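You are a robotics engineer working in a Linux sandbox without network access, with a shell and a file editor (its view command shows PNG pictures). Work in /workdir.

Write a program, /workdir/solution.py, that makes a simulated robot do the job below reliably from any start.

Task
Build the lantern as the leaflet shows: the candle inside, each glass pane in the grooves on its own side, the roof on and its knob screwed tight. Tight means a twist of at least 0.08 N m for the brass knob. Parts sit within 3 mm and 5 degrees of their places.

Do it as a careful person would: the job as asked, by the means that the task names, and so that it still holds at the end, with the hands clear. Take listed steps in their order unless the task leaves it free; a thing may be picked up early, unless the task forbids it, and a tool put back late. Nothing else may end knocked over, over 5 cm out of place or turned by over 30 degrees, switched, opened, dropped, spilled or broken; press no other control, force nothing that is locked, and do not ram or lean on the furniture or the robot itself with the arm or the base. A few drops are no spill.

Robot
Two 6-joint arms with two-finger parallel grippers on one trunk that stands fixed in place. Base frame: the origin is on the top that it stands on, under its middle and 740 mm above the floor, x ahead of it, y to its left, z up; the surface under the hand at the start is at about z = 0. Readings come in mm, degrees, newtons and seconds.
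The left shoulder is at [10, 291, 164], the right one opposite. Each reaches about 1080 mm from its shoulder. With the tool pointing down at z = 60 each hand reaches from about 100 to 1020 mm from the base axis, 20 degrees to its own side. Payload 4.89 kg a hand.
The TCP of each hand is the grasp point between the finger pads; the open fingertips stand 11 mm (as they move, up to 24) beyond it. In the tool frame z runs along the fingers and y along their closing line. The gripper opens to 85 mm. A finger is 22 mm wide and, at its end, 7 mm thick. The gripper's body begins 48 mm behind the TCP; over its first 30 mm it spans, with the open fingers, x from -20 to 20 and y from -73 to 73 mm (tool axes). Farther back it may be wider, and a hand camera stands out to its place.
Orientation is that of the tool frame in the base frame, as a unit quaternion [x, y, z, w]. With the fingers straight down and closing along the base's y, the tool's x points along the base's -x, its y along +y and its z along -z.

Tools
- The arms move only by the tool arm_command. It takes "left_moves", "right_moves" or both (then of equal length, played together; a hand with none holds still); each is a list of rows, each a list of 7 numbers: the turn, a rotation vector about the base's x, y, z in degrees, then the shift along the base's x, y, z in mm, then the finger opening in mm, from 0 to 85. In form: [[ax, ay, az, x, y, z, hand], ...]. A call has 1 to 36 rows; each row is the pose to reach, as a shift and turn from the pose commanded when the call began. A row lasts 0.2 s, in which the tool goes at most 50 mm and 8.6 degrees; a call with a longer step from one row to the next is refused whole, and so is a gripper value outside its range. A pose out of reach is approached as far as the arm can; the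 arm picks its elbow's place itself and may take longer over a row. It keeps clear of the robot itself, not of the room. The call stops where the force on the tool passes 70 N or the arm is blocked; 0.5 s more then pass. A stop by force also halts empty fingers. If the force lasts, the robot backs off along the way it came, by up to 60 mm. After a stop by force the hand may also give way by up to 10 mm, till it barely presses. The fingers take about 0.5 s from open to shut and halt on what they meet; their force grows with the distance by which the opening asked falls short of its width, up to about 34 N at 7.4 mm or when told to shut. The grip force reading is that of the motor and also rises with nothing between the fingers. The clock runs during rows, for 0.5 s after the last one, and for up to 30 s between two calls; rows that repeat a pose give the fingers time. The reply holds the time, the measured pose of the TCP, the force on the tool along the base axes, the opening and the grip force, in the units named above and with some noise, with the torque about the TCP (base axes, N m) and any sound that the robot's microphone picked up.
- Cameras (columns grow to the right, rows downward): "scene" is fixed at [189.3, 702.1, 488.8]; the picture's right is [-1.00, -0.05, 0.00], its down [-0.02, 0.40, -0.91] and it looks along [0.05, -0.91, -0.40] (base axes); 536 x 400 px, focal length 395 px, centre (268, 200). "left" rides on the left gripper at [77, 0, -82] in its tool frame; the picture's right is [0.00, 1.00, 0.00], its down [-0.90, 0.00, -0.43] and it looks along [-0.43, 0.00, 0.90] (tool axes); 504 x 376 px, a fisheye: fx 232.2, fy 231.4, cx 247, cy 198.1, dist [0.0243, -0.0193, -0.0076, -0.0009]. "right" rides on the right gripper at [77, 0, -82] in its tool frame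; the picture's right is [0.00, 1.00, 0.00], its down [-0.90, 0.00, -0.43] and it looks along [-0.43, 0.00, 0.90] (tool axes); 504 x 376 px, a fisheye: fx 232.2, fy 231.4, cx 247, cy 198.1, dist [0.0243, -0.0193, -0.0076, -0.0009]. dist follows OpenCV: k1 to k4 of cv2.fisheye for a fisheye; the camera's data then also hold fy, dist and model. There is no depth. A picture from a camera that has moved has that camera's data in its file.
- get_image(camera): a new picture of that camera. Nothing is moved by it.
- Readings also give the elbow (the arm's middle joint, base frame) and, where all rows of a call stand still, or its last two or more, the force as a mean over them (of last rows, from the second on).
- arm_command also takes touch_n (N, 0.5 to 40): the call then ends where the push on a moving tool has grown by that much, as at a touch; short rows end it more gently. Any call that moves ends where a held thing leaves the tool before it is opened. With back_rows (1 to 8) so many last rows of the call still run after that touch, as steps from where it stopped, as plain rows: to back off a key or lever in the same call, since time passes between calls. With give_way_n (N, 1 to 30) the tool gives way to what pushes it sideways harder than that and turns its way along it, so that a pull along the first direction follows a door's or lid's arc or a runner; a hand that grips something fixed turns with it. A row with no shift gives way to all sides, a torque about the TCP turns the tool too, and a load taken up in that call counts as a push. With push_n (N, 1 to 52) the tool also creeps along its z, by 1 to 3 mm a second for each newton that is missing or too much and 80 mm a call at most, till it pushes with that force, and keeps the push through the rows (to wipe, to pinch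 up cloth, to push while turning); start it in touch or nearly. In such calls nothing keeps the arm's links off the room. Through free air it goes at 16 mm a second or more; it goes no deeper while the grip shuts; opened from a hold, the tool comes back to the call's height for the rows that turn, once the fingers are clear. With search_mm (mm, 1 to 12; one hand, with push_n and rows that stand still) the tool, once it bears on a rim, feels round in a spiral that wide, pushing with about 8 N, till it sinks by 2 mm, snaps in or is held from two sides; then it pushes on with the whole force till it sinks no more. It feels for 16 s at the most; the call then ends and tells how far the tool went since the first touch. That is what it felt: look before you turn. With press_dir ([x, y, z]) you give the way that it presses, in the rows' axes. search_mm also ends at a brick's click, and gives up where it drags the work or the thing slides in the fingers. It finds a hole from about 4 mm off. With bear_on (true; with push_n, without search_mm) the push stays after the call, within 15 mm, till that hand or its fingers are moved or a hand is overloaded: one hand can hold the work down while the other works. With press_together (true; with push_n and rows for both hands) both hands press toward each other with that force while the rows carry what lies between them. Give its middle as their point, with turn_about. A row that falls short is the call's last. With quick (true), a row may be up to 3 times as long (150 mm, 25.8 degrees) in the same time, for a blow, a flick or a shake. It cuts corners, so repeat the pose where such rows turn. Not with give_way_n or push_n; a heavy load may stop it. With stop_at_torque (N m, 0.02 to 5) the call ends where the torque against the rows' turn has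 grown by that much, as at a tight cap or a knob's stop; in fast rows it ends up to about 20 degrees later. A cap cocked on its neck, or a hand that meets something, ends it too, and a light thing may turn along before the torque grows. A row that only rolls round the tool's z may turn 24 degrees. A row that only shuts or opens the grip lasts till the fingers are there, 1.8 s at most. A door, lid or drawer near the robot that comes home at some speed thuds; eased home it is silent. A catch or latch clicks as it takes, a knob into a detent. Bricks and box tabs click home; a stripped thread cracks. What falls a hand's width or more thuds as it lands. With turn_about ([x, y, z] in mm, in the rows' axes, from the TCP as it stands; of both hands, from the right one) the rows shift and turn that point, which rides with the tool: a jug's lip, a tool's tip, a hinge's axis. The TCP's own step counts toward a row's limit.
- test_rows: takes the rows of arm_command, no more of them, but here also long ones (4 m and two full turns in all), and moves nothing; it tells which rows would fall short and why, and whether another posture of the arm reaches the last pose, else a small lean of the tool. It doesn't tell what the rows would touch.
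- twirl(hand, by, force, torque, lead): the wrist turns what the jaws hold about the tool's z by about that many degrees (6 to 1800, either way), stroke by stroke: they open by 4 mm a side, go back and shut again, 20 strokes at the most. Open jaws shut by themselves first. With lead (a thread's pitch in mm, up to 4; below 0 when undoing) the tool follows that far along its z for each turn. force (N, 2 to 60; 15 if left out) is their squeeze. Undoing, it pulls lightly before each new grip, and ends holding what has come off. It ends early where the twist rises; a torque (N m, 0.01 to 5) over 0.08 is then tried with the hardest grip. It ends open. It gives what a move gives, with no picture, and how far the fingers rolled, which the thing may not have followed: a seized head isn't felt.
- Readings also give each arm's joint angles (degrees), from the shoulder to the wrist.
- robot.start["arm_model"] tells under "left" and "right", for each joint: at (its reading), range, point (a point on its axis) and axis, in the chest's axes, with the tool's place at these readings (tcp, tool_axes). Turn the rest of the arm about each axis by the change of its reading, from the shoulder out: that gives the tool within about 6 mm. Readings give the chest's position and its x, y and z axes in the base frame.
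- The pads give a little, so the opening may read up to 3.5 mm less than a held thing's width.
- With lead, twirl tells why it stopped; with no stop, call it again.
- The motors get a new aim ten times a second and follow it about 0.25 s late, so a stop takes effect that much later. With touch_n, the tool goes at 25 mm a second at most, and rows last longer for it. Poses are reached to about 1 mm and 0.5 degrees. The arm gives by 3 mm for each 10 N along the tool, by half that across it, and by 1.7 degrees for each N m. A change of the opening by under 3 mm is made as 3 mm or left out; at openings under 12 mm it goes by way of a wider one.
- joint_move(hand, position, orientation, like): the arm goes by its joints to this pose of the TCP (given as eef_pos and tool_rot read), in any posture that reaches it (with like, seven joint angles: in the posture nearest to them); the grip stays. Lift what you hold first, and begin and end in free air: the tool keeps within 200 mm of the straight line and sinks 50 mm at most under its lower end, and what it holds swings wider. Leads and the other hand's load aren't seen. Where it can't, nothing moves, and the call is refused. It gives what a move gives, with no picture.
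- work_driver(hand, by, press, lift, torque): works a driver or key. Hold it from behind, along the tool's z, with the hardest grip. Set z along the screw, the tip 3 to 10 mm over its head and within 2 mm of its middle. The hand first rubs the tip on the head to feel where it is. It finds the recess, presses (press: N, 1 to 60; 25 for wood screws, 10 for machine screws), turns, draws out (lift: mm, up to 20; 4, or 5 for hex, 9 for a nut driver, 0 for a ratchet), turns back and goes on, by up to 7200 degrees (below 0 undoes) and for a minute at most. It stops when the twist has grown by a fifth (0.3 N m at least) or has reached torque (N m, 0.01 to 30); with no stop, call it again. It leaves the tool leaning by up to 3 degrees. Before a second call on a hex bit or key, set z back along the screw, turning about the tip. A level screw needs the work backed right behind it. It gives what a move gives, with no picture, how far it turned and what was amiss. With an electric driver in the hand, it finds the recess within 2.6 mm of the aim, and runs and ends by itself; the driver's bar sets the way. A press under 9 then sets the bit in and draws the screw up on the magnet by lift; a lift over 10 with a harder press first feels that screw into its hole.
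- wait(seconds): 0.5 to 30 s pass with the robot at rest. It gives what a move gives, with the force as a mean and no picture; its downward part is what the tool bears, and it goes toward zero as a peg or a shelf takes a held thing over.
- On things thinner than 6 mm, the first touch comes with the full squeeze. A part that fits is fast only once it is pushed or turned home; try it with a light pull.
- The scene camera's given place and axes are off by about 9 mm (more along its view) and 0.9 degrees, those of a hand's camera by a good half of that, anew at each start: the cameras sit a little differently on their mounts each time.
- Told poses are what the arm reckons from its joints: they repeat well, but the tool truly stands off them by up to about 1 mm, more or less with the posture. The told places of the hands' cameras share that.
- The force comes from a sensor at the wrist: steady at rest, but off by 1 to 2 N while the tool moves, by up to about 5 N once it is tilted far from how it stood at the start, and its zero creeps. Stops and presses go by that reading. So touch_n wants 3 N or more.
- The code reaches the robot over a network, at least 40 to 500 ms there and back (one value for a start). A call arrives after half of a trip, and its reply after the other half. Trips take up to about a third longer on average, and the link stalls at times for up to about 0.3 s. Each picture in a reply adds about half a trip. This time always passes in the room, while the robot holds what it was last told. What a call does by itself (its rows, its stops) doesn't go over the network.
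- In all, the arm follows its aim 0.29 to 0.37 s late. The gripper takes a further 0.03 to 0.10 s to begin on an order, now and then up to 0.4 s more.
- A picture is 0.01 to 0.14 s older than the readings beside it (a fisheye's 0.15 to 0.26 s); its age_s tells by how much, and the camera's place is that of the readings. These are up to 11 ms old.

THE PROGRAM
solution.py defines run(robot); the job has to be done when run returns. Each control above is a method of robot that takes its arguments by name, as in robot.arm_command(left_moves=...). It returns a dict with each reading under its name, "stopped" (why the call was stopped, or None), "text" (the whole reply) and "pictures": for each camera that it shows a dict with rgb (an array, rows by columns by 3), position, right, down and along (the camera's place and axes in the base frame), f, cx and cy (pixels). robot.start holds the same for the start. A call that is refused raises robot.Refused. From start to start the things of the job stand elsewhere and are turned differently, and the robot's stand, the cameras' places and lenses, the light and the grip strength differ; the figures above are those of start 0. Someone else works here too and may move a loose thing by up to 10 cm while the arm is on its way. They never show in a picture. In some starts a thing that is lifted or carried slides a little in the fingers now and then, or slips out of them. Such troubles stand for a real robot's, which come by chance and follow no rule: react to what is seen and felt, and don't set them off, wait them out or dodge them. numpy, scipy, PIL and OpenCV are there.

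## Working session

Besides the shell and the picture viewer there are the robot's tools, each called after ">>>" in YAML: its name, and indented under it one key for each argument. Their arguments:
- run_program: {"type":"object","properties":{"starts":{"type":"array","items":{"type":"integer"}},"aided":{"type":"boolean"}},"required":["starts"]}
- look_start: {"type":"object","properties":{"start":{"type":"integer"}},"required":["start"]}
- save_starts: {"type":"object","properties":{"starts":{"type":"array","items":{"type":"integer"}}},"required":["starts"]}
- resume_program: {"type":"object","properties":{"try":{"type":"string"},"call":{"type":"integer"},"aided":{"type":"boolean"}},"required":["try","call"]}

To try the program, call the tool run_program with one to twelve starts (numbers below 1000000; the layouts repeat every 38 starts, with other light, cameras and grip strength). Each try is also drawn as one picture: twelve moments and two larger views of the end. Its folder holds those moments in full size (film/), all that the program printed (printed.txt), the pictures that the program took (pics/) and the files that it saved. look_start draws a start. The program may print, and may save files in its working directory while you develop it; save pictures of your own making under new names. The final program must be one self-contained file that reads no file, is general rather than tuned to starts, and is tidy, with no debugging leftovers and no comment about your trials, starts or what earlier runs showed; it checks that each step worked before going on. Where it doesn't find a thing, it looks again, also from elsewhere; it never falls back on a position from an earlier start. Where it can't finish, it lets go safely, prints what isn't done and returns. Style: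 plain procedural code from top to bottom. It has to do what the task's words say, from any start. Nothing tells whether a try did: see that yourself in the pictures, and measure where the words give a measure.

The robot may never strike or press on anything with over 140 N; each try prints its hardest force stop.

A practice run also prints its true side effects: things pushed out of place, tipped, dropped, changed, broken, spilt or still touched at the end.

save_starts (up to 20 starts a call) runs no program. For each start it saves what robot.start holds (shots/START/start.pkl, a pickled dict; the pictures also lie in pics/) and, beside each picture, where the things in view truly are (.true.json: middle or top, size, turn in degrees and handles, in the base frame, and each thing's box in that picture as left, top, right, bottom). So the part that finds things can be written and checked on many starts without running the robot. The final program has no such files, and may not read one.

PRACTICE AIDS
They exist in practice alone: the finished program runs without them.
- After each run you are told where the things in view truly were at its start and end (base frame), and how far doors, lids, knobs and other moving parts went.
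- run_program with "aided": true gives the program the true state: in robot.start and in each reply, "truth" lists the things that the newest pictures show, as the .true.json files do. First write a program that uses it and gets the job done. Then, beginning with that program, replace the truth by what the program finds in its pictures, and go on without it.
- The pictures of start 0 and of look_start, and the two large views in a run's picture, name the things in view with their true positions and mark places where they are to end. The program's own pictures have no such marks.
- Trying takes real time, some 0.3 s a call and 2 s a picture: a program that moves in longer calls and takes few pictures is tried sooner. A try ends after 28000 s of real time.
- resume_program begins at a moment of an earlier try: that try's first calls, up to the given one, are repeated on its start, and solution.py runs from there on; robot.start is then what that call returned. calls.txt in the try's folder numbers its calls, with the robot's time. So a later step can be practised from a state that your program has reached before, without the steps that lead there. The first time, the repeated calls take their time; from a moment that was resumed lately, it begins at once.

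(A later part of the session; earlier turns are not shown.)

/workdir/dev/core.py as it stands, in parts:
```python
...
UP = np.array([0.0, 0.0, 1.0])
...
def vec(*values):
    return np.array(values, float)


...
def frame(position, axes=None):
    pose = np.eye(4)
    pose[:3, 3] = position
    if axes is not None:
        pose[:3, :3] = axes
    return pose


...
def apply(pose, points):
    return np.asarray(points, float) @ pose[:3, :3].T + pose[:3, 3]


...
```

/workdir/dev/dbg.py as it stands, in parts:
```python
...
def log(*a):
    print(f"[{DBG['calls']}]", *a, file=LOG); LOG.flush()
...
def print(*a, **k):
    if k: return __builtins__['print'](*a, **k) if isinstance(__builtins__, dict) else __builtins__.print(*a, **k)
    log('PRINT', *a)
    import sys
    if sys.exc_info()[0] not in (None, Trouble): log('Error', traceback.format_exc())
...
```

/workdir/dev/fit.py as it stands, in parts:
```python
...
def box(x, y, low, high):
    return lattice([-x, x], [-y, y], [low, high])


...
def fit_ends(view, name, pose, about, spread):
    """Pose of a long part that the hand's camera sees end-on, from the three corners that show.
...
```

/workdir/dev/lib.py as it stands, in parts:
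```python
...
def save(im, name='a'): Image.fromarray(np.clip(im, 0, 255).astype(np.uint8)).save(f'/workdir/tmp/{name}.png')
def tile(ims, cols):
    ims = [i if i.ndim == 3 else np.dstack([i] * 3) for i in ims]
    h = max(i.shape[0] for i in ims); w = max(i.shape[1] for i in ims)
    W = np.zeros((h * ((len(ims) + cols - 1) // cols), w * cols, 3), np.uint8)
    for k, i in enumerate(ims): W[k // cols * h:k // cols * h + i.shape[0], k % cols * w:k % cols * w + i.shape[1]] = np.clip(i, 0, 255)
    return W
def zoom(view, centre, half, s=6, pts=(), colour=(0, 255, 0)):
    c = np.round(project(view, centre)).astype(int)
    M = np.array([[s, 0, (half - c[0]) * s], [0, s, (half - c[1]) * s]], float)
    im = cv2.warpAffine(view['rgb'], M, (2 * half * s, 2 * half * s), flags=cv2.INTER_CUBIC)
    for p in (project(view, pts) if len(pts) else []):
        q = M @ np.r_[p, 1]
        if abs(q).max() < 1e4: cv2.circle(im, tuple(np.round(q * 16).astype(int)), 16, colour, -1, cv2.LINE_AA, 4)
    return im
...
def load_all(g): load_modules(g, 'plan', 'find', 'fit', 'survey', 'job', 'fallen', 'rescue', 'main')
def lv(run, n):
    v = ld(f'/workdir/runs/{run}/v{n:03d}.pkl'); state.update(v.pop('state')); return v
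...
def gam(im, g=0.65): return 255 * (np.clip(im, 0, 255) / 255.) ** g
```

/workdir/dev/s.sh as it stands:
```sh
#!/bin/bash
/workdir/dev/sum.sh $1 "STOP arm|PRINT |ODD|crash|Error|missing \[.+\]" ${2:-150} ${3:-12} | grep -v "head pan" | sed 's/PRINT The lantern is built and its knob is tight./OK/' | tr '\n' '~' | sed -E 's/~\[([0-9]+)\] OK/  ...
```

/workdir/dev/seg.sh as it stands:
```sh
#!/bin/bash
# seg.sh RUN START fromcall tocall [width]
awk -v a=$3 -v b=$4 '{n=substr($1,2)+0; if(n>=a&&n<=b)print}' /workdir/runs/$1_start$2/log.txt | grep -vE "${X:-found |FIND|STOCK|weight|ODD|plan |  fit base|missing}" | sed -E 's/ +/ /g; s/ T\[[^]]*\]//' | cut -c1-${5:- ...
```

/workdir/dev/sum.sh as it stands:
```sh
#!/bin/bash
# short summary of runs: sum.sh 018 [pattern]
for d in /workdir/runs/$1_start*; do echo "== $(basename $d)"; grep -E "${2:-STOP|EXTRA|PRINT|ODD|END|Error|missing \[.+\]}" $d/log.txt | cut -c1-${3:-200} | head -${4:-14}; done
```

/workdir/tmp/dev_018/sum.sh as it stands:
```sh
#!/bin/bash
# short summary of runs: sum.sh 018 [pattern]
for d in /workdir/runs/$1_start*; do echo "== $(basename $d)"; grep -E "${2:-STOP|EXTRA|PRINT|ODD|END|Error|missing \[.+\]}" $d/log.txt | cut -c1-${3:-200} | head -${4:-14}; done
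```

>>> run_program:
  starts: [168,169,170,171,172,173,174,175,176,177,178,179]
  aided: true

```text
start 168: the program ran to its end; ended at 1102 s after 594 calls; force stops 0; side effects: none; picture: runs/055_start168/film.png
truly, at the start (base frame, mm): lantern base middle [220.0, -55.0, 15.0], turned -129.0 degrees; grooved post middle [388.0, -199.0, 71.0], turned 86.0 degrees; grooved post middle [384.0, -247.0, 71.0], turned 176.0 degrees; grooved post middle [380.0, -295.0, 71.0], turned 86.0 degrees; grooved post middle [376.0, -343.0, 71.0], turned 176.0 degrees; battery candle middle [349.0, -33.0, 17.0], turned -59.0 degrees; glass pane middle [180.0, 149.0, 60.0], turned -88.0 degrees; glass pane middle [427.0, 180.0, 60.0], turned -83.0 degrees; glass pane middle [177.0, 263.0, 60.0], turned -88.0 degrees; glass pane middle [445.0, 67.0, 60.0], turned -83.0 degrees; copper roof middle [253.0, -256.0, 32.0], turned 169.0 degrees; brass knob middle [342.0, 37.0, 13.0], turned 18.0 degrees; lantern leaflet middle [623.0, -39.0, 133.0], turned -90.0 degrees; pane holder middle [436.0, 123.0, 10.0], turned -83.0 degrees; post holder middle [382.0, -271.0, 11.0], turned -94.0 degrees
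truly, at the end (base frame, mm): lantern base middle [219.0, -55.0, 15.0], turned -132.0 degrees; grooved post middle [223.0, -118.0, 69.0], turned 48.0 degrees; grooved post middle [283.0, -52.0, 69.0], turned 138.0 degrees; grooved post middle [156.0, -58.0, 69.0], turned -41.0 degrees; glass pane middle [253.0, -85.0, 76.0], turned -132.0 degrees; glass pane middle [189.0, -88.0, 76.0], turned 138.0 degrees; copper roof middle [219.0, -55.0, 157.0], turned 139.0 degrees; brass knob middle [219.0, -55.0, 191.0], turned 14.0 degrees

start 169: the program ran to its end; ended at 1075 s after 512 calls; force stops 0; side effects: none; picture: runs/055_start169/film.png
truly, at the start (base frame, mm): lantern base middle [306.0, 20.0, 15.0], turned -149.0 degrees; grooved post middle [430.0, -113.0, 71.0], turned 71.0 degrees; grooved post middle [414.0, -158.0, 71.0], turned 161.0 degrees; grooved post middle [399.0, -204.0, 71.0], turned 71.0 degrees; grooved post middle [383.0, -249.0, 71.0], turned 161.0 degrees; battery candle middle [188.0, 155.0, 17.0], turned -29.0 degrees; glass pane middle [265.0, 256.0, 60.0], turned -62.0 degrees; glass pane middle [381.0, 370.0, 60.0], turned -92.0 degrees; glass pane middle [211.0, 357.0, 60.0], turned -62.0 degrees; glass pane middle [380.0, 256.0, 60.0], turned -92.0 degrees; copper roof middle [252.0, -266.0, 32.0], turned 11.0 degrees; brass knob middle [430.0, 120.0, 13.0], turned -28.0 degrees; lantern leaflet middle [609.0, 11.0, 133.0], turned -97.0 degrees; post holder middle [407.0, -181.0, 11.0], turned -109.0 degrees; pane holder middle [381.0, 313.0, 10.0], turned -92.0 degrees
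truly, at the end (base frame, mm): lantern base middle [306.0, 21.0, 15.0], turned -154.0 degrees; grooved post middle [285.0, -39.0, 69.0], turned 26.0 degrees; grooved post middle [366.0, 0.0, 69.0], turned 117.0 degrees; grooved post middle [327.0, 81.0, 69.0], turned -154.0 degrees; grooved post middle [246.0, 42.0, 69.0], turned -65.0 degrees; battery candle middle [306.0, 21.0, 39.0], turned -63.0 degrees; glass pane middle [326.0, -20.0, 76.0], turned 26.0 degrees; glass pane middle [347.0, 40.0, 76.0], turned 116.0 degrees; glass pane middle [266.0, 1.0, 76.0], turned 116.0 degrees; copper roof middle [306.0, 21.0, 157.0], turned 116.0 degrees; brass knob middle [306.0, 21.0, 191.0], turned 179.0 degrees

start 170: the program ran to its end; ended at 1062 s after 577 calls; force stops 0; side effects: none; picture: runs/055_start170/film.png
truly, at the start (base frame, mm): lantern base middle [262.0, -36.0, 15.0], turned 145.0 degrees; grooved post middle [370.0, -222.0, 71.0], turned 103.0 degrees; grooved post middle [381.0, -268.0, 71.0], turned -167.0 degrees; grooved post middle [392.0, -315.0, 71.0], turned 103.0 degrees; grooved post middle [403.0, -362.0, 71.0], turned -167.0 degrees; battery candle middle [451.0, -88.0, 17.0], turned -128.0 degrees; glass pane middle [251.0, 169.0, 60.0], turned -89.0 degrees; glass pane middle [449.0, 257.0, 60.0], turned -89.0 degrees; glass pane middle [249.0, 283.0, 60.0], turned -89.0 degrees; glass pane middle [454.0, 143.0, 60.0], turned -89.0 degrees; copper roof middle [110.0, -247.0, 32.0], turned 121.0 degrees; brass knob middle [552.0, -338.0, 13.0], turned 81.0 degrees; lantern leaflet middle [639.0, 35.0, 133.0], turned -92.0 degrees; pane holder middle [451.0, 200.0, 10.0], turned -89.0 degrees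; post holder middle [387.0, -292.0, 11.0], turned -77.0 degrees
truly, at the end (base frame, mm): lantern base middle [261.0, -36.0, 15.0], turned 144.0 degrees; grooved post middle [323.0, -26.0, 69.0], turned 145.0 degrees; grooved post middle [271.0, -99.0, 69.0], turned 54.0 degrees; grooved post middle [198.0, -46.0, 69.0], turned -35.0 degrees; glass pane middle [297.0, -62.0, 76.0], turned -126.0 degrees; glass pane middle [235.0, -73.0, 76.0], turned 144.0 degrees; copper roof middle [261.0, -36.0, 157.0], turned -125.0 degrees; brass knob middle [261.0, -36.0, 191.0], turned 140.0 degrees

start 171: the program ran to its end; ended at 2277 s after 1061 calls; force stops 0; side effects: none; picture: runs/055_start171/film.png
truly, at the start (base frame, mm): lantern base middle [107.0, 167.0, 15.0], turned -1.0 degrees; grooved post middle [324.0, -86.0, 71.0], turned 93.0 degrees; grooved post middle [326.0, -134.0, 71.0], turned -177.0 degrees; grooved post middle [328.0, -182.0, 71.0], turned 93.0 degrees; grooved post middle [331.0, -230.0, 71.0], turned -177.0 degrees; battery candle middle [252.0, 33.0, 17.0], turned 168.0 degrees; glass pane middle [229.0, 267.0, 60.0], turned -89.0 degrees; glass pane middle [348.0, 316.0, 60.0], turned -95.0 degrees; glass pane middle [228.0, 381.0, 60.0], turned -89.0 degrees; glass pane middle [341.0, 202.0, 60.0], turned -95.0 degrees; copper roof middle [88.0, -167.0, 32.0], turned -143.0 degrees; brass knob middle [211.0, 91.0, 13.0], turned 77.0 degrees; lantern leaflet middle [536.0, 75.0, 133.0], turned -82.0 degrees; post holder middle [327.0, -158.0, 11.0], turned -87.0 degrees; pane holder middle [344.0, 259.0, 10.0], turned -95.0 degrees; picture slat middle [365.0, 885.0, 54.0], turned -90.0 degrees
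truly, at the end (base frame, mm): lantern base middle [107.0, 167.0, 15.0], turned -12.0 degrees; grooved post middle [160.0, 201.0, 69.0], turned 168.0 degrees; grooved post middle [53.0, 133.0, 69.0], turned -12.0 degrees; grooved post middle [141.0, 113.0, 69.0], turned 79.0 degrees; grooved post middle [72.0, 220.0, 69.0], turned -102.0 degrees; glass pane middle [97.0, 123.0, 76.0], turned -12.0 degrees; glass pane middle [151.0, 158.0, 76.0], turned -102.0 degrees; glass pane middle [116.0, 211.0, 76.0], turned -12.0 degrees; glass pane middle [62.0, 177.0, 76.0], turned -102.0 degrees; copper roof middle [106.0, 167.0, 157.0], turned 79.0 degrees; brass knob middle [106.0, 167.0, 191.0], turned 131.0 degrees

start 172: the program ran to its end; ended at 1104 s after 517 calls; force stops 0; side effects: none; picture: runs/055_start172/film.png
truly, at the start (base frame, mm): lantern base middle [388.0, 39.0, 15.0], turned 81.0 degrees; grooved post middle [388.0, -107.0, 71.0], turned 98.0 degrees; grooved post middle [395.0, -154.0, 71.0], turned -172.0 degrees; grooved post middle [402.0, -202.0, 71.0], turned 98.0 degrees; grooved post middle [408.0, -249.0, 71.0], turned -172.0 degrees; battery candle middle [253.0, -93.0, 17.0], turned -168.0 degrees; glass pane middle [108.0, 119.0, 60.0], turned -99.0 degrees; glass pane middle [420.0, 290.0, 60.0], turned -94.0 degrees; glass pane middle [125.0, 232.0, 60.0], turned -99.0 degrees; glass pane middle [415.0, 176.0, 60.0], turned -94.0 degrees; copper roof middle [137.0, -227.0, 32.0], turned -50.0 degrees; brass knob middle [511.0, -345.0, 13.0], turned -167.0 degrees; pane holder middle [417.0, 233.0, 10.0], turned -94.0 degrees; lantern leaflet middle [618.0, -57.0, 133.0], turned -87.0 degrees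; post holder middle [398.0, -178.0, 11.0], turned -82.0 degrees; pane holder middle [115.0, 176.0, 10.0], turned -99.0 degrees
truly, at the end (base frame, mm): lantern base middle [388.0, 38.0, 15.0], turned 81.0 degrees; grooved post middle [336.0, 1.0, 69.0], turned -9.0 degrees; grooved post middle [425.0, -13.0, 69.0], turned 81.0 degrees; grooved post middle [351.0, 90.0, 69.0], turned -99.0 degrees; glass pane middle [343.0, 46.0, 76.0], turned -99.0 degrees; glass pane middle [381.0, -6.0, 76.0], turned 171.0 degrees; copper roof middle [388.0, 39.0, 157.0], turned -8.0 degrees; brass knob middle [388.0, 39.0, 191.0], turned -143.0 degrees

start 173: the program ran to its end; ended at 1070 s after 574 calls; force stops 0; side effects: none; picture: runs/055_start173/film.png
truly, at the start (base frame, mm): lantern base middle [425.0, -12.0, 15.0], turned 155.0 degrees; grooved post middle [407.0, -192.0, 71.0], turned 92.0 degrees; grooved post middle [409.0, -240.0, 71.0], turned -178.0 degrees; grooved post middle [410.0, -288.0, 71.0], turned 92.0 degrees; grooved post middle [412.0, -336.0, 71.0], turned -178.0 degrees; battery candle middle [159.0, -145.0, 17.0], turned -72.0 degrees; glass pane middle [236.0, 121.0, 60.0], turned -72.0 degrees; glass pane middle [409.0, 291.0, 60.0], turned -120.0 degrees; glass pane middle [201.0, 230.0, 60.0], turned -72.0 degrees; glass pane middle [354.0, 191.0, 60.0], turned -120.0 degrees; copper roof middle [234.0, -261.0, 32.0], turned -96.0 degrees; brass knob middle [210.0, -47.0, 13.0], turned -12.0 degrees; lantern leaflet middle [636.0, 19.0, 133.0], turned -91.0 degrees; pane holder middle [382.0, 241.0, 10.0], turned -120.0 degrees; post holder middle [410.0, -264.0, 11.0], turned -88.0 degrees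; pane holder middle [218.0, 175.0, 10.0], turned -72.0 degrees
truly, at the end (base frame, mm): lantern base middle [425.0, -12.0, 15.0], turned 147.0 degrees; grooved post middle [487.0, 1.0, 69.0], turned 148.0 degrees; grooved post middle [439.0, -75.0, 69.0], turned 58.0 degrees; grooved post middle [363.0, -26.0, 69.0], turned -33.0 degrees; grooved post middle [412.0, 50.0, 69.0], turned -122.0 degrees; battery candle middle [426.0, -12.0, 39.0], turned -76.0 degrees; glass pane middle [463.0, -37.0, 76.0], turned -123.0 degrees; glass pane middle [449.0, 26.0, 76.0], turned 148.0 degrees; glass pane middle [387.0, 12.0, 76.0], turned 58.0 degrees; glass pane middle [401.0, -51.0, 76.0], turned 148.0 degrees; copper roof middle [425.0, -13.0, 157.0], turned -32.0 degrees; brass knob middle [425.0, -13.0, 191.0], turned -12.0 degrees

start 174: the program ran to its end; ended at 1460 s after 810 calls; force stops 0; side effects: none; picture: runs/055_start174/film.png
truly, at the start (base frame, mm): lantern base middle [197.0, 63.0, 15.0], turned 173.0 degrees; grooved post middle [387.0, -119.0, 71.0], turned 99.0 degrees; grooved post middle [395.0, -166.0, 71.0], turned -171.0 degrees; grooved post middle [403.0, -213.0, 71.0], turned 99.0 degrees; grooved post middle [410.0, -261.0, 71.0], turned -171.0 degrees; battery candle middle [384.0, 13.0, 17.0], turned -100.0 degrees; glass pane middle [262.0, 214.0, 60.0], turned -74.0 degrees; glass pane middle [349.0, 253.0, 60.0], turned -91.0 degrees; glass pane middle [231.0, 323.0, 60.0], turned -74.0 degrees; glass pane middle [351.0, 139.0, 60.0], turned -91.0 degrees; copper roof middle [217.0, -110.0, 32.0], turned -171.0 degrees; brass knob middle [485.0, 245.0, 13.0], turned 125.0 degrees;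 lantern leaflet middle [611.0, -10.0, 133.0], turned -92.0 degrees; post holder middle [399.0, -190.0, 11.0], turned -81.0 degrees; pane holder middle [350.0, 196.0, 10.0], turned -91.0 degrees
truly, at the end (base frame, mm): lantern base middle [197.0, 63.0, 15.0], turned 173.0 degrees; grooved post middle [147.0, 24.0, 69.0], turned -7.0 degrees; grooved post middle [237.0, 13.0, 69.0], turned 83.0 degrees; glass pane middle [192.0, 19.0, 76.0], turned 173.0 degrees; copper roof middle [198.0, 64.0, 157.0], turned 173.0 degrees; brass knob middle [198.0, 64.0, 191.0], turned 62.0 degrees

start 175: the program ran to its end; ended at 1077 s after 522 calls; force stops 0; side effects: none; picture: runs/055_start175/film.png
truly, at the start (base frame, mm): lantern base middle [222.0, -4.0, 15.0], turned 96.0 degrees; grooved post middle [421.0, -128.0, 71.0], turned 101.0 degrees; grooved post middle [430.0, -175.0, 71.0], turned -169.0 degrees; grooved post middle [439.0, -222.0, 71.0], turned 101.0 degrees; grooved post middle [449.0, -269.0, 71.0], turned -169.0 degrees; battery candle middle [338.0, -8.0, 17.0], turned -139.0 degrees; glass pane middle [256.0, 173.0, 60.0], turned -103.0 degrees; glass pane middle [428.0, 206.0, 60.0], turned -85.0 degrees; glass pane middle [281.0, 284.0, 60.0], turned -103.0 degrees; glass pane middle [440.0, 92.0, 60.0], turned -85.0 degrees; copper roof middle [145.0, -178.0, 32.0], turned -33.0 degrees; brass knob middle [107.0, 124.0, 13.0], turned -16.0 degrees; lantern leaflet middle [605.0, -101.0, 133.0], turned -91.0 degrees; post holder middle [435.0, -199.0, 11.0], turned -79.0 degrees; pane holder middle [434.0, 149.0, 10.0], turned -85.0 degrees; pane holder middle [267.0, 229.0, 10.0], turned -103.0 degrees
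truly, at the end (base frame, mm): lantern base middle [221.0, -5.0, 15.0], turned 79.0 degrees; grooved post middle [168.0, -41.0, 69.0], turned -11.0 degrees; grooved post middle [185.0, 48.0, 69.0], turned -101.0 degrees; glass pane middle [212.0, -49.0, 76.0], turned 169.0 degrees; glass pane middle [177.0, 4.0, 76.0], turned 79.0 degrees; copper roof middle [221.0, -5.0, 157.0], turned 80.0 degrees; brass knob middle [221.0, -5.0, 191.0], turned -16.0 degrees

start 176: the program ran to its end; ended at 1004 s after 535 calls; force stops 0; side effects: none; picture: runs/055_start176/film.png
truly, at the start (base frame, mm): lantern base middle [255.0, -22.0, 15.0], turned 39.0 degrees; grooved post middle [394.0, -143.0, 71.0], turned 94.0 degrees; grooved post middle [397.0, -191.0, 71.0], turned -176.0 degrees; grooved post middle [400.0, -238.0, 71.0], turned 94.0 degrees; grooved post middle [403.0, -286.0, 71.0], turned -176.0 degrees; battery candle middle [396.0, 11.0, 17.0], turned 34.0 degrees; glass pane middle [132.0, 157.0, 60.0], turned -115.0 degrees; glass pane middle [403.0, 250.0, 60.0], turned -89.0 degrees; glass pane middle [181.0, 260.0, 60.0], turned -115.0 degrees; glass pane middle [407.0, 136.0, 60.0], turned -89.0 degrees; copper roof middle [257.0, -306.0, 32.0], turned -54.0 degrees; brass knob middle [397.0, -81.0, 13.0], turned 179.0 degrees; pane holder middle [405.0, 193.0, 10.0], turned -89.0 degrees; lantern leaflet middle [594.0, 16.0, 133.0], turned -96.0 degrees; post holder middle [398.0, -214.0, 11.0], turned -86.0 degrees
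truly, at the end (base frame, mm): lantern base middle [255.0, -23.0, 15.0], turned 30.0 degrees; grooved post middle [317.0, -40.0, 69.0], turned 120.0 degrees; grooved post middle [238.0, -84.0, 69.0], turned 29.0 degrees; grooved post middle [194.0, -6.0, 69.0], turned -60.0 degrees; glass pane middle [277.0, -62.0, 76.0], turned -150.0 degrees; glass pane middle [216.0, -46.0, 76.0], turned 120.0 degrees; copper roof middle [255.0, -23.0, 157.0], turned -60.0 degrees; brass knob middle [255.0, -23.0, 191.0], turned 34.0 degrees

start 177: the program ran to its end; ended at 1228 s after 660 calls; force stops 0; side effects: none; picture: runs/055_start177/film.png
truly, at the start (base frame, mm): lantern base middle [140.0, 59.0, 15.0], turned 92.0 degrees; grooved post middle [390.0, -136.0, 71.0], turned 89.0 degrees; grooved post middle [390.0, -184.0, 71.0], turned 179.0 degrees; grooved post middle [389.0, -232.0, 71.0], turned 89.0 degrees; grooved post middle [388.0, -280.0, 71.0], turned 179.0 degrees; battery candle middle [181.0, -78.0, 17.0], turned -46.0 degrees; glass pane middle [165.0, 225.0, 60.0], turned -129.0 degrees; glass pane middle [367.0, 332.0, 60.0], turned -60.0 degrees; glass pane middle [236.0, 314.0, 60.0], turned -129.0 degrees; glass pane middle [427.0, 235.0, 60.0], turned -60.0 degrees; copper roof middle [66.0, -204.0, 32.0], turned -86.0 degrees; brass knob middle [389.0, 1.0, 13.0], turned 72.0 degrees; lantern leaflet middle [631.0, 76.0, 133.0], turned -88.0 degrees; pane holder middle [397.0, 284.0, 10.0], turned -60.0 degrees; post holder middle [389.0, -208.0, 11.0], turned -91.0 degrees; picture slat middle [415.0, 835.0, 54.0], turned -90.0 degrees
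truly, at the end (base frame, mm): lantern base middle [139.0, 59.0, 15.0], turned 80.0 degrees; grooved post middle [176.0, 7.0, 69.0], turned 81.0 degrees; grooved post middle [191.0, 96.0, 69.0], turned 170.0 degrees; grooved post middle [87.0, 22.0, 69.0], turned -9.0 degrees; glass pane middle [131.0, 15.0, 76.0], turned -9.0 degrees; glass pane middle [94.0, 67.0, 76.0], turned -99.0 degrees; copper roof middle [139.0, 59.0, 157.0], turned -9.0 degrees; brass knob middle [139.0, 59.0, 191.0], turned 124.0 degrees

start 178: the program ran to its end; ended at 995 s after 535 calls; force stops 0; side effects: none; picture: runs/055_start178/film.png
truly, at the start (base frame, mm): lantern base middle [326.0, -20.0, 15.0], turned -165.0 degrees; grooved post middle [381.0, -143.0, 71.0], turned 99.0 degrees; grooved post middle [389.0, -191.0, 71.0], turned -171.0 degrees; grooved post middle [396.0, -238.0, 71.0], turned 99.0 degrees; grooved post middle [404.0, -285.0, 71.0], turned -171.0 degrees; battery candle middle [264.0, -141.0, 17.0], turned -93.0 degrees; glass pane middle [145.0, 193.0, 60.0], turned -114.0 degrees; glass pane middle [332.0, 307.0, 60.0], turned -103.0 degrees; glass pane middle [190.0, 297.0, 60.0], turned -114.0 degrees; glass pane middle [308.0, 195.0, 60.0], turned -103.0 degrees; copper roof middle [142.0, -8.0, 32.0], turned 95.0 degrees; brass knob middle [564.0, -196.0, 13.0], turned -9.0 degrees; lantern leaflet middle [611.0, 62.0, 133.0], turned -77.0 degrees; post holder middle [392.0, -214.0, 11.0], turned -81.0 degrees; pane holder middle [320.0, 251.0, 10.0], turned -103.0 degrees
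truly, at the end (base frame, mm): lantern base middle [326.0, -19.0, 15.0], turned -175.0 degrees; grooved post middle [285.0, -68.0, 69.0], turned 5.0 degrees; grooved post middle [375.0, -60.0, 69.0], turned 96.0 degrees; grooved post middle [367.0, 30.0, 69.0], turned -175.0 degrees; grooved post middle [278.0, 22.0, 69.0], turned -84.0 degrees; battery candle middle [326.0, -19.0, 39.0], turned -89.0 degrees; glass pane middle [330.0, -64.0, 76.0], turned -175.0 degrees; glass pane middle [371.0, -15.0, 76.0], turned 95.0 degrees; glass pane middle [281.0, -23.0, 76.0], turned 95.0 degrees; copper roof middle [326.0, -19.0, 157.0], turned -84.0 degrees; brass knob middle [326.0, -19.0, 191.0], turned -59.0 degrees

start 179: the program ran to its end; ended at 964 s after 520 calls; force stops 0; side effects: none; picture: runs/055_start179/film.png
truly, at the start (base frame, mm): lantern base middle [398.0, 82.0, 15.0], turned 99.0 degrees; grooved post middle [379.0, -39.0, 71.0], turned 109.0 degrees; grooved post middle [394.0, -84.0, 71.0], turned -161.0 degrees; grooved post middle [410.0, -130.0, 71.0], turned 109.0 degrees; grooved post middle [426.0, -175.0, 71.0], turned -161.0 degrees; battery candle middle [171.0, 83.0, 17.0], turned -27.0 degrees; glass pane middle [233.0, 212.0, 60.0], turned -85.0 degrees; glass pane middle [382.0, 339.0, 60.0], turned -93.0 degrees; glass pane middle [223.0, 326.0, 60.0], turned -85.0 degrees; glass pane middle [378.0, 225.0, 60.0], turned -93.0 degrees; copper roof middle [210.0, -223.0, 32.0], turned 76.0 degrees; brass knob middle [107.0, 41.0, 13.0], turned -94.0 degrees; lantern leaflet middle [599.0, 65.0, 133.0], turned -88.0 degrees; post holder middle [402.0, -107.0, 11.0], turned -71.0 degrees;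 pane holder middle [380.0, 282.0, 10.0], turned -93.0 degrees; pane holder middle [227.0, 269.0, 10.0], turned -85.0 degrees
truly, at the end (base frame, mm): lantern base middle [397.0, 83.0, 15.0], turned 92.0 degrees; grooved post middle [443.0, 39.0, 69.0], turned 92.0 degrees; grooved post middle [351.0, 126.0, 69.0], turned -87.0 degrees; grooved post middle [440.0, 130.0, 69.0], turned -178.0 degrees; grooved post middle [354.0, 36.0, 69.0], turned 2.0 degrees; battery candle middle [397.0, 82.0, 39.0], turned -26.0 degrees; glass pane middle [399.0, 38.0, 76.0], turned 2.0 degrees; glass pane middle [442.0, 85.0, 76.0], turned 92.0 degrees; glass pane middle [395.0, 128.0, 76.0], turned 2.0 degrees; glass pane middle [352.0, 81.0, 76.0], turned 92.0 degrees; copper roof middle [397.0, 83.0, 157.0], turned -177.0 degrees; brass knob middle [397.0, 83.0, 191.0], turned 92.0 degrees
```

```bash
cd /workdir; dev/s.sh 055 170 8; grep -A1 SOUND runs/055_*/log.txt | cut -c1-120; grep -A2 "sounded" runs/055_*/log.txt | grep ends | cut -c1-150
```

```text
== 055_start168
[432] STOP arm_command stopped in row 4 (right hand): the held thing left the tool; the commanded pose is now the measured one
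[432] PRINT At the roof: the right arm stopped: stopped in row 4 (right hand): the held thing left the tool; the commanded pose is now the measured one. OK@594
== 055_start169 OK@512
== 055_start170
[436] PRINT At the roof: the roof is not where it was. OK@577
== 055_start171
[577] PRINT At the blue: the blue does not go in.
[594] missing ['blue']
[757] PRINT At the blue: the blue does not go in.
[774] missing ['blue']
[859] PRINT At the blue: the blue does not go in. OK@1061
== 055_start172 OK@517
== 055_start173
[454] PRINT At the roof: the base is not where it was.
[471] missing ['roof', 'leaflet'] OK@574
== 055_start174
[474] STOP arm_command stopped in row 5 (right hand): the held thing left the tool; the commanded pose is now the measured one
[474] PRINT At the knob: the right arm stopped: stopped in row 5 (right hand): the held thing left the tool; the commanded pose is now the measured one.
[492]   ODD {'name': 'brass knob', 'centre': [524.0, 239.0, 13.0], 'size': [26.0, 26.0, 26.0], 'yaw': 97.0, 'tilt': 180, 'foot_top_z': [0.0, 26.0]}
[510]   ODD {'name': 'brass knob', 'centre': [524.0, 239.0, 13.0], 'size': [26.0, 26.0, 26.0], 'yaw': 97.0, 'tilt': 180, 'foot_top_z': [0.0, 26.0]}
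[545] PRINT At the knob: the knob had to be turned over.
[562]   ODD {'name': 'brass knob', 'centre': [375.0, -27.0, 13.0], 'size': [26.0, 26.0, 26.0], 'yaw': 177.0, 'tilt': 59, 'foot_top_z': [-9.0, 35.0]}
[580]   ODD {'name': 'brass knob', 'centre': [375.0, -27.0, 13.0], 'size': [26.0, 26.0, 26.0], 'yaw': 177.0, 'tilt': 59, 'foot_top_z': [-9.0, 35.0]}
[619] PRINT At the knob: the knob had to be turned over.
== 055_start175 OK@522
== 055_start176 OK@535
== 055_start177
[202] STOP arm_command stopped in row 4 (left hand): the held thing left the tool; the commanded pose is now the measured one
[202] PRINT At the post 3: the left arm stopped: stopped in row 4 (left hand): the held thing left the tool; the commanded pose is now the measured one.
[220]   ODD {'name': 'grooved post', 'centre': [331.0, -111.0, 22.0], 'size': [16.0, 16.0, 130.0], 'yaw': 179.0, 'tilt': 101, 'foot_top_z': [0.0, 44.0]}
[238]   ODD {'name': 'grooved post', 'centre': [331.0, -111.0, 22.0], 'size': [16.0, 16.0, 130.0], 'yaw': 179.0, 'tilt': 101, 'foot_top_z': [0.0, 44.0]}
[566] PRINT At the knob: the knob is not where it was. OK@660
== 055_start178 OK@535
== 055_start179 OK@520
runs/055_start171/log.txt:[425] SOUND [  0.82   0.79 101.24] y-0.02 l[-5.1 -0.4]
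runs/055_start171/log.txt-[428]   sounded [ 0.82  0.79 97.5 ] y-0.02 l[-5.1 -0.4] r t824.6 p[160.4, -0.5, 97.5] F[0.0, 0
--
runs/055_start171/log.txt:[492] SOUND [  3.03   1.02 108.52] y-0.18 l[-10.46  -0.47]
runs/055_start171/log.txt-[496]   sounded [ 3.03  1.02 99.78] y-0.18 l[-10.46  -0.47] r t959.7 p[160.5, -3.7, 99.8] F[-0
--
runs/055_start171/log.txt:[602] SOUND [  3.     1.03 108.56] y-0.04 l[-10.87  -0.61]
runs/055_start171/log.txt-[606]   sounded [  3.     1.03 100.17] y-0.04 l[-10.87  -0.61] r t1198.6 p[161.5, -2.6, 100.2]
--
runs/055_start171/log.txt:[668] SOUND [  2.9    0.98 108.56] y0.15 l[-11.07  -0.75]
runs/055_start171/log.txt-[672]   sounded [  2.9    0.98 100.59] y0.15 l[-11.07  -0.75] r t1339.7 p[160.9, -2.4, 100.6] 
--
runs/055_start171/log.txt:[782] SOUND [  2.95   1.   108.97] y0.15 l[-11.48  -0.78]
runs/055_start171/log.txt-[786]   sounded [  2.95   1.   100.88] y0.15 l[-11.48  -0.78] r t1586.4 p[160.2, -2.6, 100.9] 
--
runs/055_start171/log.txt:[845] SOUND [  6.21   1.13 116.02] y-0.04 l[-17.13  -0.69]
runs/055_start171/log.txt-[849]   sounded [  6.21   1.13 102.24] y-0.04 l[-17.13  -0.69] r t1726.2 p[120.7, -6.1, 102.3]
--
runs/055_start174/log.txt:[359] SOUND [-1.15  0.59 99.85] y-0.13 l[ 0.19 -0.33]
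runs/055_start174/log.txt-[362]   sounded [ -1.15   0.59 100.7 ] y-0.13 l[ 0.19 -0.33] r t582.2 p[160.5, 200.7, 100.7] F
--
runs/055_start176/log.txt:[358] SOUND [  1.41  -0.24 100.2 ] y-179.78 l[-0.13  0.21]
runs/055_start176/log.txt-[361]   sounded [  1.41  -0.24 100.31] y-179.78 l[-0.13  0.21] r t586.7 p[281.1, 120.8, 100.3]
--
runs/055_start176/log.txt:[407] SOUND [  0.33  -0.45 102.8 ] y-179.87 l[0.04 0.08]
runs/055_start176/log.txt-[410]   sounded [  0.33  -0.45 103.6 ] y-179.87 l[0.04 0.08] r t674.9 p[159.6, -120.7, 103.6] 
runs/055_start171/log.txt-[432]   ends blue v74 d[0.1 0. ] pitch -0.0 | err [-0.4 -2.6 -3.4] yaw -0.0 tilt 6
runs/055_start171/log.txt-[500]   ends blue v77 d[-0.1  0. ] pitch 0.2 | err [-0.4 -4.1 -6.4] yaw 0.1 tilt 11
runs/055_start171/log.txt-[610]   ends blue v84 d[-0.  0.] pitch 0.2 | err [-0.2 -5.  -6.4] yaw 0.2 tilt 11
runs/055_start171/log.txt-[676]   ends blue v87 d[-0.  0.] pitch 0.0 | err [-0.1 -5.3 -6.5] yaw 0.2 tilt 11
runs/055_start171/log.txt-[790]   ends blue v94 d[-0.  0.] pitch -0.0 | err [-0.3 -5.7 -6.6] yaw 0.2 tilt 12
runs/055_start171/log.txt-[853]   ends blue v97 d[0.1 0. ] pitch -0.2 | err [-0.5 -5.9 -9.5] yaw 0.1 tilt 18
runs/055_start174/log.txt-[366]   ends green v66 d[ 0.3 -0. ] pitch -0.2 | err [-0.9 -0.4 -0.5] yaw -0.2 tilt 1
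runs/055_start176/log.txt-[365]   ends green v66 d[0.1 0. ] pitch 0.0 | err [-0.2  0.5 -0.1] yaw -0.5 tilt 0
runs/055_start176/log.txt-[414]   ends blue v73 d[0.1 0. ] pitch 0.0 | err [-0.1  0.8 -0.1] yaw -0.6 tilt 0
```

```bash
cd /workdir; X="found|ODD|fit post|fit base" dev/seg.sh 055 171 402 500 170 | cut -c1-170 | head -50; cd dev; cat > t.py <<'EOF'
from lib import *
load_all(globals())
run='055_start171'
ims=[]
for n in (70,71,72,73,74,75):
    v=lv(run,n)
    if 'blue' not in v['load']: continue
    pose=v['load']['blue']
    across=v['tool'][:3,1]
    pads = frame(apply(pose, UP * 84), np.stack([np.cross(across, UP), across, UP], 1))
    f=fit_ends(v,'blue',pose,pads,vec(0.4,6,2.5))
    c=apply(v['tool'],[0,0,20])
    a=zoom(v,c,110,3,apply(pose,box(41,4,0,108)))
    b=zoom(v,c,110,3,apply(f,box(41,6,0,108)),(255,0,255))
    m=(b==(255,0,255)).all(-1); a[m]=b[m]
    ims.append(a[:,180:480]); print(n)
save(gam(tile(ims,6)))
EOF
PYTHONPATH=.:$PYTHONPATH python t.py
```

```text
[403] fit blue v[69] s2 q[0.87] d[ 0.04 -0.1 -0. ] r[-0.07 -0. -0. ] [339.47 201.92 5.97] y85.57 l[-1. 0.02] | err [ 0.5 -0.1 -0. ] yaw -0.4 tilt 0
[407] fit blue v[69, 70] s4 q[0.79 0.87] d[-0.2 0.79 -0. ] r[ 0.77 -0. -0.26] [338.66 201.77 5.96] y85.31 l[-0.23 -0.04] | err [ 0.4 -0.3 -0. ] yaw -0.7 tilt 0
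[407] fit blue v[69, 70] s4 q[0.75 0.79] d[-0.24 -3.27 0. ] r[0.64 0. 0.01] [338.72 201.74 5.96] y85.58 l[-0.36 -0.03] | err [ 0.4 -0.3 -0. ] yaw -0.4 tilt 0
[407] fit blue v[69, 70] s4 q[0.79 0.85] d[-0.11 4.65 0. ] r[ 0.68 0. -0.27] [338.81 201.85 5.96] y85.30 l[-0.32 -0.03] | err [ 0.5 -0.2 -0. ] yaw -0.7 tilt 0
[407] fit blue v[69, 70] s4 q[0.75 0.74] d[-0.3 0.33 -0. ] r[ 0.44 0. -5.79] [339.15 201.61 5.96] y85.78 l[-0.56 0.01] | err [ 0.6 -0.4 -0. ] yaw -0.2 tilt 0
[407] fit blue v[69, 70] s4 q[0.74 0.78] d[-0.3 0.63 0. ] r[ 0.61 -0. 5.96] [338.8 201.74 5.96] y85.53 l[-0.39 -0.06] | err [ 0.4 -0.3 -0. ] yaw -0.5 tilt 0
[407] fit blue v[69, 70] s2 q[0.8 0.87] d[0.05 0.05 0. ] r[ 0.03 -0. -0.01] [338.62 201.83 5.96] y85.30 l[-0.21 -0.04] | err [ 0.4 -0.2 -0. ] yaw -0.7 tilt 0
[411] weight 0.1
[415] ends blue v71 d[-0.9 0. ] pitch 0.0 | err [ 0.6 0.7 -0. ] yaw 0.5 tilt 0
[415] fit blue v[71] s0 q[0.95] d[ 0. -0.22 0. ] r[ 0.19 -0. -0.12] [338.78 202.86 5.96] y85.36 l[ 0.19 -0.18] | err [ 1. 0.7 -0. ] yaw 0.4 tilt 0
[417] weight 0.6
[417] PUT right grip [-0.9 0.52 94.45] y0.12 l[ 0.1 -0.19]
[421] ends blue v72 d[0.1 1.2] pitch -0.0 | err [-0.1 -1. 1.1] yaw -0.0 tilt 0
[421] fit blue v[72] s0 q[0.93] d[ 0. -0.17 0. ] r[-0.05 0. 0.22] [107.76 225.93 163.06] y-90.79 l[0.01 0.07] | err [-0.2 -1. 1.1] yaw 0.2 tilt 0
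[425] ends blue v73 d[-0. -8.] pitch 5.2 | err [-0.5 -3. -6.7] yaw 0.2 tilt 0
[425] fit blue v[73] s0 q[0.79] d[0. 0.29 0. ] r[ 0.26 -0. -0.1 ] [ 76.75 160.02 156.51] y-90.90 l[-0.18 5.27] | err [-0.4 -3. -6.7] yaw 0.1 tilt 0
[425] SOUND [ 0.82 0.79 101.24] y-0.02 l[-5.1 -0.4]
[428] sounded [ 0.82 0.79 97.5 ] y-0.02 l[-5.1 -0.4] r t824.6 p[160.4, -0.5, 97.5] F[0.0, 0.2, 0.9] gap 2.8
[432] ends blue v74 d[0.1 0. ] pitch -0.0 | err [-0.4 -2.6 -3.4] yaw -0.0 tilt 6
[432] fit blue v[74] s0 q[0.69] d[ 0. -0.01 -0. ] r[-0.02 -0. -0.1 ] [ 76.88 167.68 163.61] y-91.11 l[-0.26 -0.3 ] | err [-0.4 -2.6 -3.4] yaw -0.1 tilt 6
[442] peck blue off [-10.6 -0.6] -> above 105.1 r t850.4 p[66.0, 166.7, 224.6] F[-0.4, 0.3, 1.7] gap 2.8
[451] peck blue off [-9.3 0. ] -> above 105.0 r t868.3 p[63.6, 165.5, 224.5] F[0.5, -0.8, 1.0] gap 2.8
[460] peck blue off [-10.7 0.4] -> above 105.8 r t886.1 p[64.5, 167.9, 225.3] F[-0.3, -0.2, 0.3] gap 2.8
[469] peck blue off [-9. -0.1] -> above 105.4 r t903.7 p[63.7, 166.8, 224.9] F[-0.2, -0.3, 1.4] gap 2.8
[478] peck blue off [-10.6 -1.9] -> above 104.9 r t921.6 p[67.0, 166.4, 224.4] F[-0.3, -0.1, 2.1] gap 2.8
[483] peck blue off [-9.8 -0.8] -> above 105.5 r t933.7 p[63.4, 167.1, 225.0] F[0.1, -0.5, 0.8] gap 2.8
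[488] ends blue v75 d[-0.1 -4. ] pitch 0.0 | err [-0.2 -2.2 -6.8] yaw 0.2 tilt 5
[488] fit blue v[75] s0 q[0.76] d[ 0. -0.11 0. ] r[0.01 0. 0.28] [106.7 227.66 157.2 ] y-90.48 l[0.01 0.1 ] | err [-0.3 -2.2 -6.8] yaw 0.5 tilt 5
[492] ends blue v76 d[-0.1 -7.2] pitch 5.4 | err [ -0.5 -6. -14. ] yaw 0.0 tilt 5
[492] fit blue v[76] s0 q[0.63] d[ 0. 0.06 -0. ] r[ 0.1 -0. -0.04] [ 76.43 158.8 156.29] y-91.00 l[0. 5.51] | err [ -0.6 -6. -14. ] yaw 0.0 tilt 5
[492] SOUND [ 3.03 1.02 108.52] y-0.18 l[-10.46 -0.47]
[496] sounded [ 3.03 1.02 99.78] y-0.18 l[-10.46 -0.47] r t959.7 p[160.5, -3.7, 99.8] F[-0.1, -0.7, 1.4] gap 2.8
[500] ends blue v77 d[-0.1 0. ] pitch 0.2 | err [-0.4 -4.1 -6.4] yaw 0.1 tilt 11
[500] fit blue v[77] s0 q[0.68] d[ 0. 0.19 -0. ] r[-0. -0. -0.17] [ 76.97 168.16 163.64] y-91.05 l[-0.14 -0.23] | err [-0.2 -4.1 -6.4] yaw -0.0 tilt 11
71
72
73
74
75
```

View /workdir/tmp/a.png

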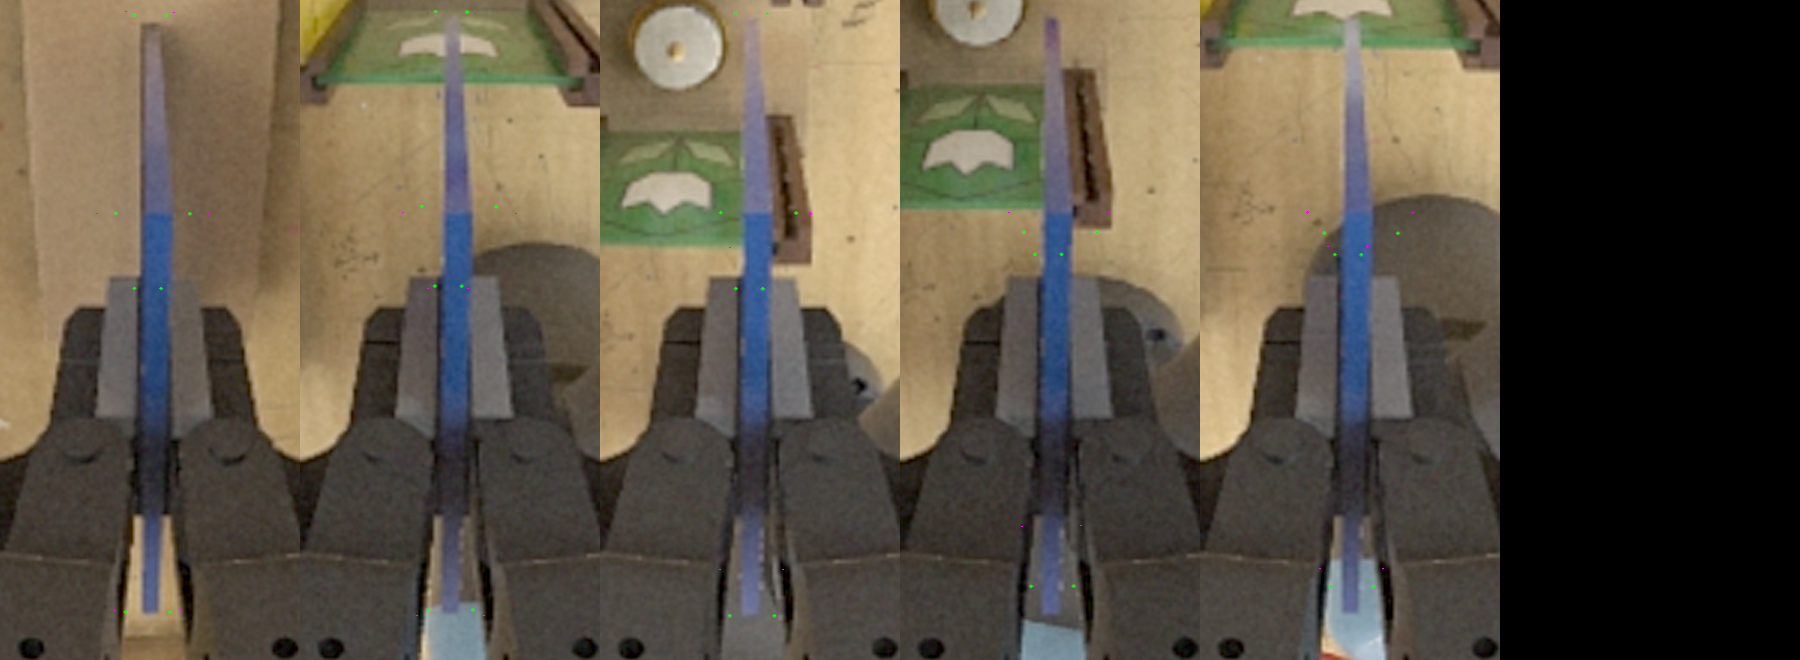

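```bash
cd /workdir; python3 - <<'EOF'
import glob,re,collections
C=collections.Counter(); big=[]
for f in sorted(glob.glob('runs/0[2-5]*_start*/log.txt')):
    run=f.split('/')[1]
    if run[:3] not in ('022','023','027','028','040','047','050','051','052','055'): continue
    k=None;cum=0;pecked=0
    for l in open(f):
        if 'TAKE' in l or 'HAND OVER' in l: k=0;cum=0;pecked=0
        if 'peck' in l: pecked+=1
        m=re.search(r'ends (post \d|red|green|blue|yellow) v(\d+) d\[ *(\S+) +(\S+) *\] pitch (\S+) \| err \[ *(\S+) +(\S+) +(\S+?) *\].*tilt (\d+)',l)
        if m and k is not None:
            k+=1; t=int(m[9]); p=float(m[5])
            if k>1 and abs(float(m[6]))<15:
                if abs(cum)<1: C[(m[1][:4]=='post',pecked>0,t)]+=1
                if abs(p)>1.4 or (abs(cum)<1 and t>=2): big.append((run,m[1],int(m[2]),f'cum {cum:.1f} pitch {p} dz {m[4]} errz {m[8]} tilt {t} pecks {pecked}'))
            cum+=p
for k in sorted(C): print(k,C[k])
for b in big: print(*b)
EOF
```

```text
(False, False, 0) 705
(False, False, 1) 132
(False, True, 0) 1
(False, True, 1) 4
(False, True, 7) 9
(False, True, 8) 7
(False, True, 9) 2
(False, True, 10) 2
(True, False, 0) 754
(True, False, 1) 111
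(True, False, 19) 1
(True, True, 0) 4
(True, True, 1) 1
022_start51 green 64 cum 0.0 pitch 1.7 dz 3.3 errz 3.2 tilt 0 pecks 0
022_start52 post 1 28 cum 0.0 pitch 2.0 dz 3.7 errz 10.8 tilt 0 pecks 0
022_start52 red 52 cum 0.0 pitch -4.5 dz 3.3 errz 3.5 tilt 0 pecks 0
022_start52 red 53 cum -4.5 pitch 3.7 dz -4.7 errz -1.8 tilt 5 pecks 0
023_start57 post 2 35 cum -0.3 pitch 3.1 dz -0.6 errz -0.7 tilt 0 pecks 0
023_start57 post 2 36 cum 2.8 pitch -3.1 dz 0.6 errz -0.3 tilt 3 pecks 8
023_start57 red 57 cum -0.2 pitch -11.6 dz -5.4 errz -4.6 tilt 1 pecks 6
023_start57 red 64 cum -11.4 pitch -9.0 dz 0.3 errz -6.2 tilt 13 pecks 10
023_start57 red 68 cum -24.2 pitch 2.7 dz -0.3 errz -12.7 tilt 21 pecks 19
023_start57 red 69 cum -21.5 pitch -2.7 dz 0. errz -12.8 tilt 21 pecks 21
023_start58 post 1 28 cum 0.0 pitch 12.9 dz 0.3 errz 0.2 tilt 19 pecks 0
023_start59 yellow 60 cum -0.1 pitch -8.1 dz 0.6 errz 0.1 tilt 0 pecks 1
023_start60 post 2 45 cum -0.3 pitch 3.1 dz -0.6 errz -0.2 tilt 0 pecks 0
023_start60 post 2 46 cum 2.8 pitch -3.5 dz 0.3 errz -0.7 tilt 3 pecks 8
023_start61 green 64 cum 0.0 pitch 8.1 dz -12.3 errz -12.1 tilt 1 pecks 0
027_start56 green 77 cum 0.0 pitch 2.5 dz -0.3 errz 15.5 tilt 0 pecks 0
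027_start70 red 52 cum 0.0 pitch 3.8 dz 1.2 errz 23.6 tilt 1 pecks 0
028_start81 green 72 cum 0.0 pitch 0.2 dz -14.4 errz -29.9 tilt 7 pecks 10
028_start81 green 73 cum 0.2 pitch 0.2 dz -0.8 errz -30.3 tilt 7 pecks 10
028_start81 green 74 cum 0.4 pitch -0.2 dz -0.4 errz -31.4 tilt 7 pecks 11
028_start81 green 75 cum 0.2 pitch 0.0 dz -0.4 errz -31.6 tilt 7 pecks 11
028_start81 green 80 cum 0.2 pitch 0.0 dz -0.8 errz -31.8 tilt 7 pecks 12
028_start81 green 81 cum 0.2 pitch 0.0 dz -0. errz -32.4 tilt 7 pecks 12
028_start81 green 82 cum 0.2 pitch 0.2 dz 0. errz -32.2 tilt 7 pecks 13
028_start81 green 83 cum 0.4 pitch 0.0 dz 0. errz -32.4 tilt 7 pecks 13
028_start81 green 88 cum 0.4 pitch -0.0 dz -0.4 errz -33.3 tilt 8 pecks 14
028_start81 green 89 cum 0.4 pitch 0.0 dz -0.4 errz -33.4 tilt 8 pecks 14
028_start81 green 90 cum 0.4 pitch -0.2 dz 0.8 errz -32.2 tilt 7 pecks 15
028_start81 green 91 cum 0.2 pitch -0.0 dz -1.6 errz -34.1 tilt 8 pecks 15
028_start81 green 96 cum 0.2 pitch -0.0 dz 0. errz -33.6 tilt 8 pecks 16
028_start81 green 97 cum 0.2 pitch 0.0 dz 0. errz -33.9 tilt 8 pecks 16
028_start81 green 98 cum 0.2 pitch -0.0 dz 1.2 errz -32.2 tilt 8 pecks 17
028_start81 green 99 cum 0.2 pitch -0.0 dz -2. errz -35.2 tilt 8 pecks 17
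028_start81 green 104 cum 0.2 pitch -0.0 dz -2. errz -37. tilt 9 pecks 18
028_start81 green 105 cum 0.2 pitch -0.0 dz -0. errz -36.9 tilt 9 pecks 18
028_start81 green 106 cum 0.2 pitch -0.0 dz -3.6 errz -41.1 tilt 10 pecks 19
028_start81 green 107 cum 0.2 pitch 0.0 dz 0.4 errz -40.4 tilt 10 pecks 19
028_start90 yellow 58 cum 0.0 pitch 1.5 dz 0. errz 0.6 tilt 0 pecks 0
047_start127 green 65 cum 0.0 pitch -1.9 dz 1.2 errz -12.9 tilt 0 pecks 0
050_start141 post 1 28 cum 0.0 pitch -1.7 dz 1.2 errz 1. tilt 0 pecks 0
050_start151 post 3 51 cum 0.0 pitch 2.9 dz -0.8 errz -0.7 tilt 0 pecks 0
050_start151 post 3 52 cum 2.9 pitch -3.1 dz 0.4 errz -1.1 tilt 3 pecks 6
051_start153 post 2 35 cum -0.2 pitch 4.4 dz -1.2 errz -1.3 tilt 0 pecks 0
051_start153 post 2 36 cum 4.2 pitch -4.4 dz 1.2 errz 0. tilt 4 pecks 6
052_start163 post 4 47 cum -0.2 pitch 2.1 dz -0.8 errz 0. tilt 0 pecks 0
052_start163 post 4 48 cum 1.9 pitch -2.3 dz 0.4 errz -0. tilt 2 pecks 6
052_start163 post 4 49 cum -0.4 pitch 1.9 dz 0. errz -0.2 tilt 1 pecks 6
052_start165 green 67 cum 0.0 pitch -1.9 dz 1.2 errz 0. tilt 1 pecks 0
055_start171 blue 73 cum 0.0 pitch 5.2 dz -8. errz -6.7 tilt 0 pecks 0
055_start171 blue 76 cum 5.2 pitch 5.4 dz -7.2 errz -14. tilt 5 pecks 6
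055_start171 blue 96 cum 11.6 pitch 5.8 dz -7.6 errz -21.7 tilt 11 pecks 38
```

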